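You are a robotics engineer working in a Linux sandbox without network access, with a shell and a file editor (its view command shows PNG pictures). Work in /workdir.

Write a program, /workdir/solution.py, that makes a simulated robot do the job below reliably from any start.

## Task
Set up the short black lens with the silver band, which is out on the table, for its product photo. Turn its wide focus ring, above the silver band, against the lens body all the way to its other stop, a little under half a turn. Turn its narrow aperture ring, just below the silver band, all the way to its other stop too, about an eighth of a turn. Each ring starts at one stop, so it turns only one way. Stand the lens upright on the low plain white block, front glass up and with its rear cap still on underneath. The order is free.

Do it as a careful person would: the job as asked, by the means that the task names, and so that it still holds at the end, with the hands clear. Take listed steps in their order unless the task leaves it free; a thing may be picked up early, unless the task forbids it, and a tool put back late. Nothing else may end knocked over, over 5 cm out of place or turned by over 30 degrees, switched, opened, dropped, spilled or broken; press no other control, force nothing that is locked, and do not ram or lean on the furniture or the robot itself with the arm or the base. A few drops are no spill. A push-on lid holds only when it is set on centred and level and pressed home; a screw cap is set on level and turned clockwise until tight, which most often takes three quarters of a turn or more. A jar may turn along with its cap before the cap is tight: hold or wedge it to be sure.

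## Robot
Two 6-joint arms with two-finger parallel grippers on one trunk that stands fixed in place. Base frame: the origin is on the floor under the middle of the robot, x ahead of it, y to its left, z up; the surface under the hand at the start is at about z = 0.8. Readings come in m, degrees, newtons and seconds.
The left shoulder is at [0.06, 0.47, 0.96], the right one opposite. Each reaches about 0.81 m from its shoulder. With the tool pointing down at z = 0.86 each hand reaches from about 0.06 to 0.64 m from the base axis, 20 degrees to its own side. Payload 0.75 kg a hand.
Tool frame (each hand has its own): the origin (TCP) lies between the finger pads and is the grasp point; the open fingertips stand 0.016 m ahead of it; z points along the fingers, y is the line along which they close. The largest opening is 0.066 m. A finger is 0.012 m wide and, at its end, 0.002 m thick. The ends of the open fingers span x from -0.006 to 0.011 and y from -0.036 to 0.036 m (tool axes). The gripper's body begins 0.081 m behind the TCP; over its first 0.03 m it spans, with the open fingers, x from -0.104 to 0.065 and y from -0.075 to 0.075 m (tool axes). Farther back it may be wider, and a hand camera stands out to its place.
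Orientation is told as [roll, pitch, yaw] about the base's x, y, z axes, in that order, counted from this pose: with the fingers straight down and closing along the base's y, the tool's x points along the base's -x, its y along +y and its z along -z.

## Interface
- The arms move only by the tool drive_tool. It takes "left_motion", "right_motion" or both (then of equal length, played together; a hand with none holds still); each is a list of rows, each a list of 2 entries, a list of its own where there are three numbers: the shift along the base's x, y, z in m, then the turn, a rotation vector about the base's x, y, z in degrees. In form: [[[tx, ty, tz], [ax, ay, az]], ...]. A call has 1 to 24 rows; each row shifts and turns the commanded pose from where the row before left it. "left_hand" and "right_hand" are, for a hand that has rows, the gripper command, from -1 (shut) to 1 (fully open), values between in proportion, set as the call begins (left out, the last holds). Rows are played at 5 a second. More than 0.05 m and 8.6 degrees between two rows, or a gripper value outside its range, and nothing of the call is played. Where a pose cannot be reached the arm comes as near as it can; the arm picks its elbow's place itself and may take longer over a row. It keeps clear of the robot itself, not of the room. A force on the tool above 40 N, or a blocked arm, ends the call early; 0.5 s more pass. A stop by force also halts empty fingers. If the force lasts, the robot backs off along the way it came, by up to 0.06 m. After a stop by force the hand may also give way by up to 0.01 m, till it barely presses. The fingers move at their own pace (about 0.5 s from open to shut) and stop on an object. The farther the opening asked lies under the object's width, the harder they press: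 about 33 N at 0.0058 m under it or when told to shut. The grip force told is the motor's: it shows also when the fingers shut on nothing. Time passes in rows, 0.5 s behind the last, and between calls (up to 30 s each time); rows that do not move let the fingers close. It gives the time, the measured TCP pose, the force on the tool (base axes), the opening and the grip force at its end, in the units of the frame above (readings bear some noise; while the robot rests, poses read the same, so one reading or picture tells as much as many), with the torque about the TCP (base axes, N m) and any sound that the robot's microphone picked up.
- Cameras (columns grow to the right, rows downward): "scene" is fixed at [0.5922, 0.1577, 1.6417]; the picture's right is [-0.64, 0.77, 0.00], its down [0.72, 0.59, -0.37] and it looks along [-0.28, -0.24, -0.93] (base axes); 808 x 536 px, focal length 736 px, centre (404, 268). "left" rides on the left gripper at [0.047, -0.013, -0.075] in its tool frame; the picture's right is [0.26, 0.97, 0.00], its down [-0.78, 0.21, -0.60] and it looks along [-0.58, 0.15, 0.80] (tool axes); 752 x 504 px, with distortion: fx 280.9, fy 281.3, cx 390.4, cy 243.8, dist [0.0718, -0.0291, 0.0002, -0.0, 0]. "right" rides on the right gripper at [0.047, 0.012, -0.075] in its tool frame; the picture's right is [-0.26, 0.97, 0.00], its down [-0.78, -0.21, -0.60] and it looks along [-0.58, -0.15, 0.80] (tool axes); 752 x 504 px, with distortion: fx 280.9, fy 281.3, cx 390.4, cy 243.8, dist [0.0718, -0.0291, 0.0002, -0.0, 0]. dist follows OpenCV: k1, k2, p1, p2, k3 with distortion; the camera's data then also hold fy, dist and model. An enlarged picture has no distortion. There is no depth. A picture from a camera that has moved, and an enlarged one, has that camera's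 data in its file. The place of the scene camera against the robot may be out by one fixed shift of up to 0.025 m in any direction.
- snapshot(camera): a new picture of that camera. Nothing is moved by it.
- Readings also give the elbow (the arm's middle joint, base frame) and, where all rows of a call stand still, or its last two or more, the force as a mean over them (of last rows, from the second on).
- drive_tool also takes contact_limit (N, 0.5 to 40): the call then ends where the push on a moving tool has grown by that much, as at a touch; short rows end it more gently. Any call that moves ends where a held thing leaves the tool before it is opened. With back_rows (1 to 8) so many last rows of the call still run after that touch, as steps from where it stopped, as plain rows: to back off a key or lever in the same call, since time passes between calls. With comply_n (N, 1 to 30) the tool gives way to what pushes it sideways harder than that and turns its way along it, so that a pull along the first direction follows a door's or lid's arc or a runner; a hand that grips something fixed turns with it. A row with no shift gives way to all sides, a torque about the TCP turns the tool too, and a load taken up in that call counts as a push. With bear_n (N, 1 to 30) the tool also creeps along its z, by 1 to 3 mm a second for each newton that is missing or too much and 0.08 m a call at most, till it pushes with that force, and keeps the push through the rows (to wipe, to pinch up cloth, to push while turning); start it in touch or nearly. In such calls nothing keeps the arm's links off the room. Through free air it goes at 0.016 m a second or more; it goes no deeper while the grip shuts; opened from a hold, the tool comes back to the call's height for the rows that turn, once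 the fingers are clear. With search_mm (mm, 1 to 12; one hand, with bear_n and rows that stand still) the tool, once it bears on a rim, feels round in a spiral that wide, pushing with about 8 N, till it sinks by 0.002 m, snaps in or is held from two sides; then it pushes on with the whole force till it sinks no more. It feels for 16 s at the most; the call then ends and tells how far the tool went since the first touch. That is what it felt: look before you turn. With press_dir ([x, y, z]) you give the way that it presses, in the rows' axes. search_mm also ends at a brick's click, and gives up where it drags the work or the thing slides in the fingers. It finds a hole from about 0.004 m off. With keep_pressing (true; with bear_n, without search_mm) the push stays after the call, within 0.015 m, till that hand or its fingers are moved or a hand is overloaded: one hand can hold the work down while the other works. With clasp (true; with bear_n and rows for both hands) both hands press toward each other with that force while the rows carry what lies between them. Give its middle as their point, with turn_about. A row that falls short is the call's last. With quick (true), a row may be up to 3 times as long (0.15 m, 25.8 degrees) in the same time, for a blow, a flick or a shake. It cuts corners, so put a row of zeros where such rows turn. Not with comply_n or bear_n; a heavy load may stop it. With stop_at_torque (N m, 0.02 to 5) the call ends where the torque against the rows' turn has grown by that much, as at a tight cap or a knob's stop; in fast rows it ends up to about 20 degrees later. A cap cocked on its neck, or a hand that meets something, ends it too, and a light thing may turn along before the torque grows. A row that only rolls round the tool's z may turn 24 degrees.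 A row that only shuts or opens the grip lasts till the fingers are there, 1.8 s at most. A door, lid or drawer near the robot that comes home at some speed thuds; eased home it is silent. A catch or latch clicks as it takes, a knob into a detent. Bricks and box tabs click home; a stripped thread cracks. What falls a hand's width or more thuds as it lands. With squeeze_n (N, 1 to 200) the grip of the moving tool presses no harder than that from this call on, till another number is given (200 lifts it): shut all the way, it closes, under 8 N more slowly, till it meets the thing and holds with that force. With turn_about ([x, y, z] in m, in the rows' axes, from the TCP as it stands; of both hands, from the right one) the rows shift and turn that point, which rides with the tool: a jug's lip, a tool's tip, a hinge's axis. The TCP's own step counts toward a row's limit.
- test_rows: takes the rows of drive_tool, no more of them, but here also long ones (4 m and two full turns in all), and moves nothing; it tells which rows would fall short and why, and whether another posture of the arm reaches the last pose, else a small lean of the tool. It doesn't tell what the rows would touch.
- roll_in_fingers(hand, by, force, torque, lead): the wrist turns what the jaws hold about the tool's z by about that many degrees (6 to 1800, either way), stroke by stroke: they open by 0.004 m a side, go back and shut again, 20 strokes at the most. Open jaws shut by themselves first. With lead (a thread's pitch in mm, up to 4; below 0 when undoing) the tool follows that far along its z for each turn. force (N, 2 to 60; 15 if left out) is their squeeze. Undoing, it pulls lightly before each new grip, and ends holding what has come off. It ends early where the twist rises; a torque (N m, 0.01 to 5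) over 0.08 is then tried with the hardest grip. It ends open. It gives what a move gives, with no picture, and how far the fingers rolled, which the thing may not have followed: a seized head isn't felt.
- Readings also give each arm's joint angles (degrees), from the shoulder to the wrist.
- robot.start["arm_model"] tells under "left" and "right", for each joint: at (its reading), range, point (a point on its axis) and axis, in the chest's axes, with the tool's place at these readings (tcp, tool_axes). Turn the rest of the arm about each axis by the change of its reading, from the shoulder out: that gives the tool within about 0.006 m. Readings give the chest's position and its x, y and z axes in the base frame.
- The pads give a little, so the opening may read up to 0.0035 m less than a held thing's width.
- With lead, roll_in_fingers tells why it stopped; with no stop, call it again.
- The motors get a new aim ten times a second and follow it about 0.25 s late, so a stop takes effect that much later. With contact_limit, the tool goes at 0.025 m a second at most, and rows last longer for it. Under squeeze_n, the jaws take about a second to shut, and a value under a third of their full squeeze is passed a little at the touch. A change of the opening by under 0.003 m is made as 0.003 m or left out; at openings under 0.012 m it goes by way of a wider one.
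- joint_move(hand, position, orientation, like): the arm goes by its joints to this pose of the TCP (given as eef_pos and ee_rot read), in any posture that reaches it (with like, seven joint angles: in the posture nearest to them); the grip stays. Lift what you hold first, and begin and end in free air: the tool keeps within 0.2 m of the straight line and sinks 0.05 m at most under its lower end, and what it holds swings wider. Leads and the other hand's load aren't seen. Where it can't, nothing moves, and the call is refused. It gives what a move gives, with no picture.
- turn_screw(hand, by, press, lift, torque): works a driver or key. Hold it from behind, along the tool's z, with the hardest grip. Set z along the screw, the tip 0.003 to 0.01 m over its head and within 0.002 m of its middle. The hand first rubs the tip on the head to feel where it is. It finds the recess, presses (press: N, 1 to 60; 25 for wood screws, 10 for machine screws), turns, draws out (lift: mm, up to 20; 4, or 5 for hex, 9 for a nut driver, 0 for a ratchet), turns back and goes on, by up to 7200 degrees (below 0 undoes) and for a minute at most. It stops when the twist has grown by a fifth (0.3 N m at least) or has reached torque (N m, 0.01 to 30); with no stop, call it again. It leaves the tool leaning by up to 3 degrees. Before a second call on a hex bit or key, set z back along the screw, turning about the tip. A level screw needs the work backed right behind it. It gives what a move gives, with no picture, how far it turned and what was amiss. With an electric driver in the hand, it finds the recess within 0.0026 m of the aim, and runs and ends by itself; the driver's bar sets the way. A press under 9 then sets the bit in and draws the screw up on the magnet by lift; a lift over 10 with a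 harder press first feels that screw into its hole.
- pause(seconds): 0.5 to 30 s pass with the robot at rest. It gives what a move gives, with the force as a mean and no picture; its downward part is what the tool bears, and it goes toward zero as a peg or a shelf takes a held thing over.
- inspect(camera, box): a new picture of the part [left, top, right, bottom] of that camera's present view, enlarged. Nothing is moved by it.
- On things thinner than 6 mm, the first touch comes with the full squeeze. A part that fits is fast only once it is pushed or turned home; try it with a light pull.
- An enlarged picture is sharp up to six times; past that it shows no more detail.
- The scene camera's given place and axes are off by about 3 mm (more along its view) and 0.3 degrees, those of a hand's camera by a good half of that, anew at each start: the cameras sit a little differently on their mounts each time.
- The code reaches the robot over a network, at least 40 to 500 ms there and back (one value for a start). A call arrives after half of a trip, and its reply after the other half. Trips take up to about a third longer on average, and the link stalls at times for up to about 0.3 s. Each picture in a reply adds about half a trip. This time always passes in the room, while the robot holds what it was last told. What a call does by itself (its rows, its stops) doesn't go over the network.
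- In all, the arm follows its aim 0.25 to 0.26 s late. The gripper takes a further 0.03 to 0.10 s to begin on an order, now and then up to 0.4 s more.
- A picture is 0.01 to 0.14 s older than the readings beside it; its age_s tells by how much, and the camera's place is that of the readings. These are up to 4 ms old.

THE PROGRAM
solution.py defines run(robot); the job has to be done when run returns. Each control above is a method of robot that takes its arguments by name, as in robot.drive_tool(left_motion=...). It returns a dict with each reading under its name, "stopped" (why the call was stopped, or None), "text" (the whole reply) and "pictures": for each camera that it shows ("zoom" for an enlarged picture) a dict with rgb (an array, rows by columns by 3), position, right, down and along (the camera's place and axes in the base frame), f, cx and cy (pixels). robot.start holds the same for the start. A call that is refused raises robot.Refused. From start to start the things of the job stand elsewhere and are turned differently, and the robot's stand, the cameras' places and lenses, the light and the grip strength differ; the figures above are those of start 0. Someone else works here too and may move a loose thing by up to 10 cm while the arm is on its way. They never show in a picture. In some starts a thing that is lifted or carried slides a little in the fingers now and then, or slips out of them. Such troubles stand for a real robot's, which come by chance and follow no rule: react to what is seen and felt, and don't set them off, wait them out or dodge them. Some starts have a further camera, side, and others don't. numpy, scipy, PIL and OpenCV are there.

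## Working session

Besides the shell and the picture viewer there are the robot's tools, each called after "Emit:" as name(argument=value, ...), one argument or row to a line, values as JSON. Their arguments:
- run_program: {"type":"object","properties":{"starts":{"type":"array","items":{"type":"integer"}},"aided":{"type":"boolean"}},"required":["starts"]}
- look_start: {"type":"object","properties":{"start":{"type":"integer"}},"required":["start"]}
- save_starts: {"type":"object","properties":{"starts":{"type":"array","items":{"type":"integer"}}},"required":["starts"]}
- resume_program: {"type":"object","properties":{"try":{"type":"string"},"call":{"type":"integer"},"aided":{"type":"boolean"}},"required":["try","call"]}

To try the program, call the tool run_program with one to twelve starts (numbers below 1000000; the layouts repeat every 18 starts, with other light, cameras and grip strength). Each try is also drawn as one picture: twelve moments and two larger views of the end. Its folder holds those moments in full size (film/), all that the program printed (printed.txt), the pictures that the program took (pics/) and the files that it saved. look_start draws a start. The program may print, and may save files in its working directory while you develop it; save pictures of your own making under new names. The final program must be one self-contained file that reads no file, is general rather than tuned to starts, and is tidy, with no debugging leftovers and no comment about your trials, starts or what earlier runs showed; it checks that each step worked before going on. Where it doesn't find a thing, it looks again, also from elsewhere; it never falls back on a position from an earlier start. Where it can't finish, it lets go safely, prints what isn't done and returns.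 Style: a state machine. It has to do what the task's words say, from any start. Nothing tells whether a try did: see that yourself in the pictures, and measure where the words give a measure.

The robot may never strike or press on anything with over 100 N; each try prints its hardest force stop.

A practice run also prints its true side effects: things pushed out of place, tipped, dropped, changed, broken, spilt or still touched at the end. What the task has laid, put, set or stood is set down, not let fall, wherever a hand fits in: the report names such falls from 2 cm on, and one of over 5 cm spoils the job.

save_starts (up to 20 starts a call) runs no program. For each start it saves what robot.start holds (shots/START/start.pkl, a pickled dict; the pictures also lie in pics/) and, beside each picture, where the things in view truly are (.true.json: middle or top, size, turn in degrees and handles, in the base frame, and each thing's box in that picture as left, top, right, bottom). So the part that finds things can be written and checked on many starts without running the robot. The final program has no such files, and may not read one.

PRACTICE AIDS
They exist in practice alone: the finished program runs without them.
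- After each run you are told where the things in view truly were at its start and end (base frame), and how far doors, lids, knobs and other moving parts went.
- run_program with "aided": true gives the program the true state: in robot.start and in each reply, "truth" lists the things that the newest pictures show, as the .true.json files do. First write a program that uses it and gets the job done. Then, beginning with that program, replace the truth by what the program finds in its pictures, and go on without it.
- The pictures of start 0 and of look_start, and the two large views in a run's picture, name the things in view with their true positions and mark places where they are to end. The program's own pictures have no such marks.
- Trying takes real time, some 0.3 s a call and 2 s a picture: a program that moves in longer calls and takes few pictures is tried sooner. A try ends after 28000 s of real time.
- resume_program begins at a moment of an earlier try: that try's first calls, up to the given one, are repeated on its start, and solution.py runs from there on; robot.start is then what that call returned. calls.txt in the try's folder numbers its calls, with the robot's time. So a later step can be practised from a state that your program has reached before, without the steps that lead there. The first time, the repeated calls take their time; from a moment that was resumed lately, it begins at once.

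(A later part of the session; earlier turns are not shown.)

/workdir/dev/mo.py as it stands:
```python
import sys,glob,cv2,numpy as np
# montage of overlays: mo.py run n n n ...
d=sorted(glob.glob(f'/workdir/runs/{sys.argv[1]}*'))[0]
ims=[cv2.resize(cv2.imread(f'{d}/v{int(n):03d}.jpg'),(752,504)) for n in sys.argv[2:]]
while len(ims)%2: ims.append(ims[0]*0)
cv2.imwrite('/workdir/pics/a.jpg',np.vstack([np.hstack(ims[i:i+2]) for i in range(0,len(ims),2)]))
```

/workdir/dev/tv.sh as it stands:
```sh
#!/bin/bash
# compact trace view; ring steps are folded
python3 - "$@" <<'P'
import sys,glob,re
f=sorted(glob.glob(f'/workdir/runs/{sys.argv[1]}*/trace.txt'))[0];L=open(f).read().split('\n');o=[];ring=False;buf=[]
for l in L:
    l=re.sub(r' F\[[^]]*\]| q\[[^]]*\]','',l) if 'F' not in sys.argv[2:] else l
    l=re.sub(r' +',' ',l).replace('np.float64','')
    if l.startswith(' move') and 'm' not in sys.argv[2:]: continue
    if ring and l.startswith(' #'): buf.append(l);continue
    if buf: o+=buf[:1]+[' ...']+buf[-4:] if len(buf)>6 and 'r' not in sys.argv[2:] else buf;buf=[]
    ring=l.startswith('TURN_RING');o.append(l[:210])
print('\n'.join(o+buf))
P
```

View /workdir/pics/a.jpg

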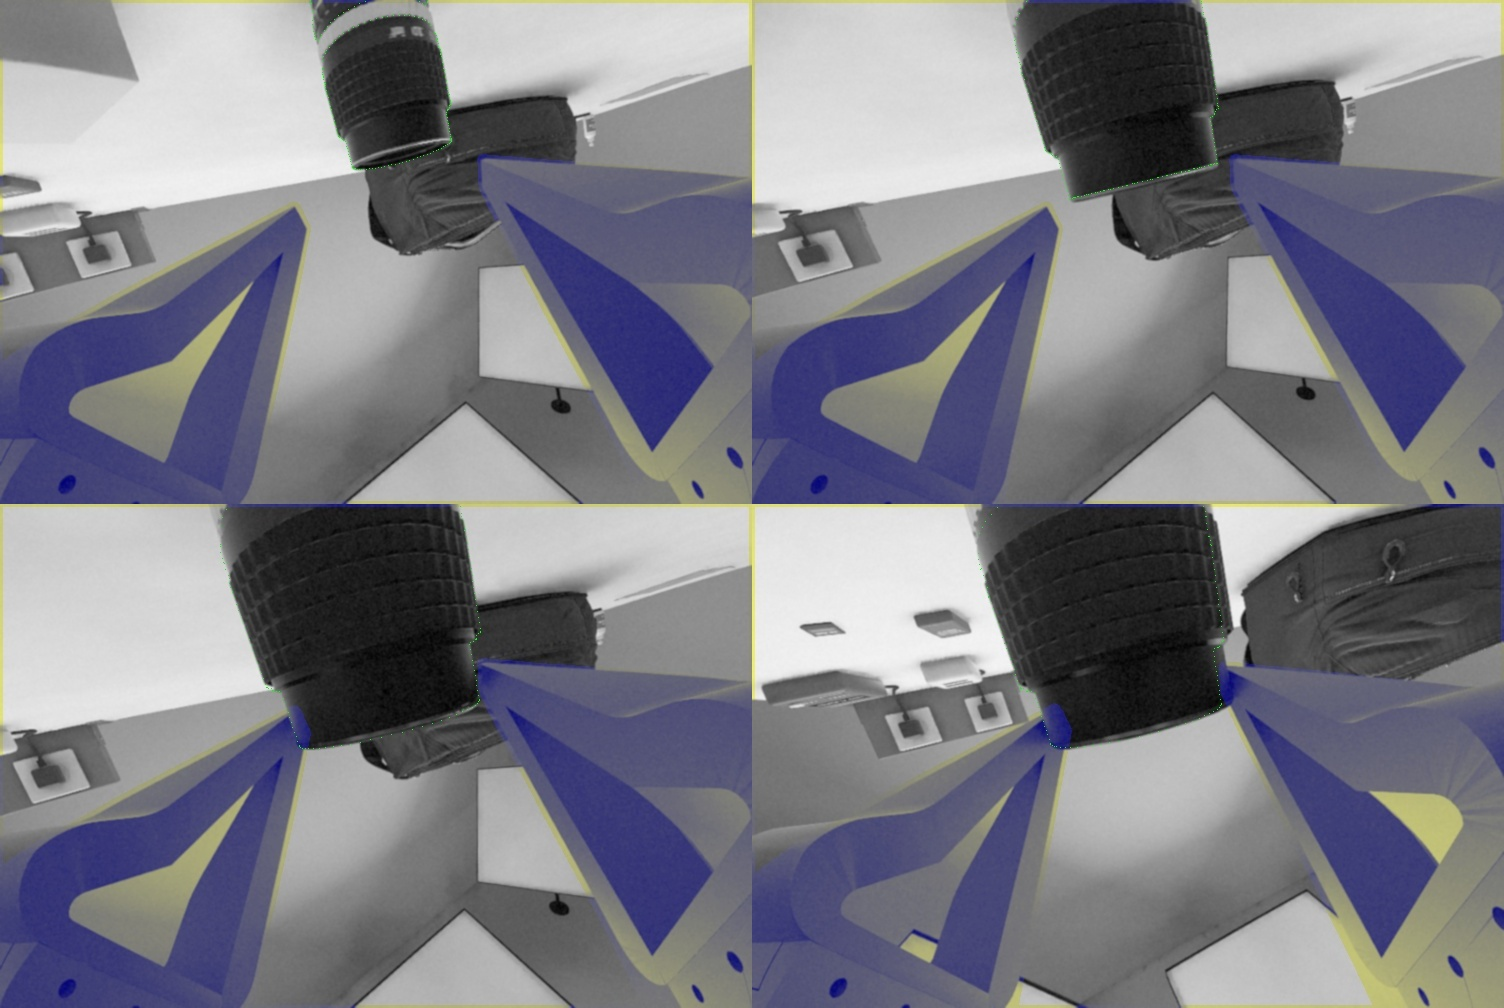

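```bash
cd /workdir; dev/tv.sh 011_start3 | awk '/^TURN_RING/{n++; f=1} /^RELEASE/{f=0} n>2&&f' | cut -c1-150 | sed -E 's/drive l n3 //; s/ ap 45.0//'; dev/tv.sh 011_start3 | grep -E 'drive r n6' | cut -c1-150|tail -12; python3 dev/mo.py 011_start2 13 33 40 41
```

```text
TURN_RING []
 #136 271s p[453.4 97.4 909.4] Tz 0.06 -0.35 w 58.8 63.6 cap[0.454, 0.094, 0.82] y31.0 t2 foc 25.0
 ...
 #175 325s p[453.7 99. 912.3] Tz 0.08 -0.03 w 58.8 63.6 cap[0.453, 0.095, 0.822] y-86.0 t1 foc 142.2
 #176 326s p[453.8 98.9 912.3] Tz 0.06 -0.13 w 58.8 63.6 cap[0.454, 0.095, 0.822] y-89.0 t1 foc 145.1
 #177 328s p[453.8 98.8 912.2] Tz 0.05 -0.12 w 58.8 63.6 cap[0.454, 0.095, 0.822] y-92.0 t1 foc 147.9
 #178 329s p[454.4 99.1 912.1] Tz 0.14 -0.14 w 58.8 63.2 cap[0.454, 0.095, 0.822] y-95.0 t1 foc 150.0
TURN_RING []
 #194 363s p[456.4 101.6 910.1] Tz 0.53 -0.21 w 58.8 65.3 cap[0.458, 0.099, 0.82] y33.0 t2 foc 150.0
 #195 364s p[457.6 102.6 910.8] Tz 0.22 -0.06 w 58.8 64.6 cap[0.459, 0.1, 0.821] y31.0 t3 foc 150.0
 #196 366s p[458.8 103.3 911.2] Tz 0.24 -0.43 w 58.8 63.6 cap[0.461, 0.101, 0.821] y28.0 t3 foc 150.0
TURN_RING []
 #212 396s p[461.1 103.1 908.3] Tz 0.14 -0.20 w 58.8 64.6 cap[0.463, 0.101, 0.819] y32.0 t3 foc 150.0
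 #213 398s p[462.3 104. 908.6] Tz 0.15 0.15 w 58.8 63.6 cap[0.465, 0.102, 0.819] y29.0 t3 foc 150.0
TURN_RING []
 #229 428s p[463.9 106.7 909. ] Tz 0.58 -0.25 w 58.8 65.3 cap[0.467, 0.105, 0.819] y34.0 t3 foc 150.0
 #230 429s p[464.6 107.7 909.6] Tz 0.17 -0.03 w 58.8 64.3 cap[0.468, 0.106, 0.82] y31.0 t4 foc 150.0
 #231 431s p[466. 108.4 909.8] Tz 0.24 -0.49 w 58.8 63.2 cap[0.469, 0.107, 0.82] y28.0 t4 foc 150.0
TURN_RING []
 #250 467s p[468.6 110.3 908.9] Tz 0.37 -0.46 w 58.8 64.9 cap[0.472, 0.109, 0.819] y33.0 t4 foc 150.0
 #251 469s p[469.5 111.2 908.8] Tz 0.19 -0.33 w 58.8 64.3 cap[0.473, 0.11, 0.819] y31.0 t4 foc 150.0
 #252 471s p[470.5 111.8 909.1] Tz 0.22 0.00 w 58.8 63.2 cap[0.475, 0.111, 0.82] y28.0 t4 foc 150.0
TURN_RING []
 #269 503s p[472. 112. 910.2] Tz 0.13 -0.26 w 58.8 64.6 cap[0.476, 0.111, 0.821] y32.0 t4 foc 150.0
 #270 505s p[473.3 112.5 910.2] Tz 0.25 -0.10 w 58.8 63.6 cap[0.478, 0.112, 0.821] y29.0 t5 foc 150.0
TURN_RING []
 #289 544s p[473.1 112.6 910.2] Tz 0.14 -0.06 w 58.8 63.9 cap[0.478, 0.112, 0.821] y31.0 t5 foc 150.0
 #290 546s p[474.2 113.3 910.4] Tz 0.23 -0.19 w 58.8 62.9 cap[0.48, 0.112, 0.821] y29.0 t5 foc 150.0
TURN_RING []
 #376 720s p[475.3 111.3 909.1] Tz 0.14 0.03 w 58.8 64.3 cap[0.477, 0.107, 0.82] y94.0 t2 foc 150.0
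 #377 722s p[476.2 111.9 909.1] Tz 0.24 -0.25 w 58.8 63.6 cap[0.477, 0.108, 0.82] y92.0 t2 foc 150.0
 #227 425s drive r n6 p[434.9 102.4 877.9] Tz 0.05 0.05 w 58.8 65.3 -1 cap[0.466, 0.105, 0.819] y35.0 t3 foc 150.0 ap 45.0
 #228 426s drive r n6 p[434.9 102.3 878. ] Tz 0.00 0.09 w 58.8 65.3 -1 cap[0.466, 0.105, 0.819] y35.0 t3 foc 150.0 ap 45.0
 #248 464s drive r n6 p[439.7 105.5 879.4] Tz 0.04 0.00 w 58.8 65.3 -1 cap[0.472, 0.109, 0.819] y34.0 t4 foc 149.9 ap 45.0
 #249 466s drive r n6 p[439.5 105.6 879.2] Tz 0.09 -0.37 w 58.8 64.9 -1 cap[0.472, 0.109, 0.819] y34.0 t4 foc 150.0 ap 45.0
 #267 500s drive r n6 p[442.7 106.5 880.7] Tz 0.01 0.05 w 58.8 65.3 -1 cap[0.476, 0.109, 0.82] y34.0 t4 foc 149.9 ap 45.0
 #268 502s drive r n6 p[442.8 106.7 880.7] Tz 0.04 -0.28 w 58.8 64.9 -1 cap[0.476, 0.109, 0.82] y34.0 t4 foc 150.0 ap 45.0
 #287 540s drive r n6 p[442.9 106.8 879.5] Tz 0.02 -0.05 w 58.8 64.9 -1 cap[0.477, 0.111, 0.82] y34.0 t5 foc 150.0 ap 45.0
 #288 542s drive r n6 p[442.9 106.8 879.6] Tz 0.00 -0.07 w 58.8 64.9 -1 cap[0.477, 0.111, 0.82] y34.0 t5 foc 150.0 ap 45.0
 #311 587s drive r n6 p[450.1 107.9 882.2] Tz 0.03 0.29 w 58.8 66.0 -1 cap[0.484, 0.11, 0.822] y34.0 t6 foc 149.9 ap 45.0
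 #374 717s drive r n6 p[447. 100.7 877.8] Tz -0.01 0.11 w 58.8 65.3 -1 cap[0.476, 0.107, 0.82] y97.0 t2 foc 150.0 ap 45.0
 #375 719s drive r n6 p[446.9 100.6 878. ] Tz 0.05 0.16 w 58.8 65.3 -1 cap[0.476, 0.106, 0.82] y97.0 t2 foc 149.9 ap 45.0
 #402 774s drive r n6 p[451.1 102.7 881.4] Tz 0.04 -0.07 w 58.8 66.0 -1 cap[0.479, 0.108, 0.82] y97.0 t2 foc 149.8 ap 45.0
```

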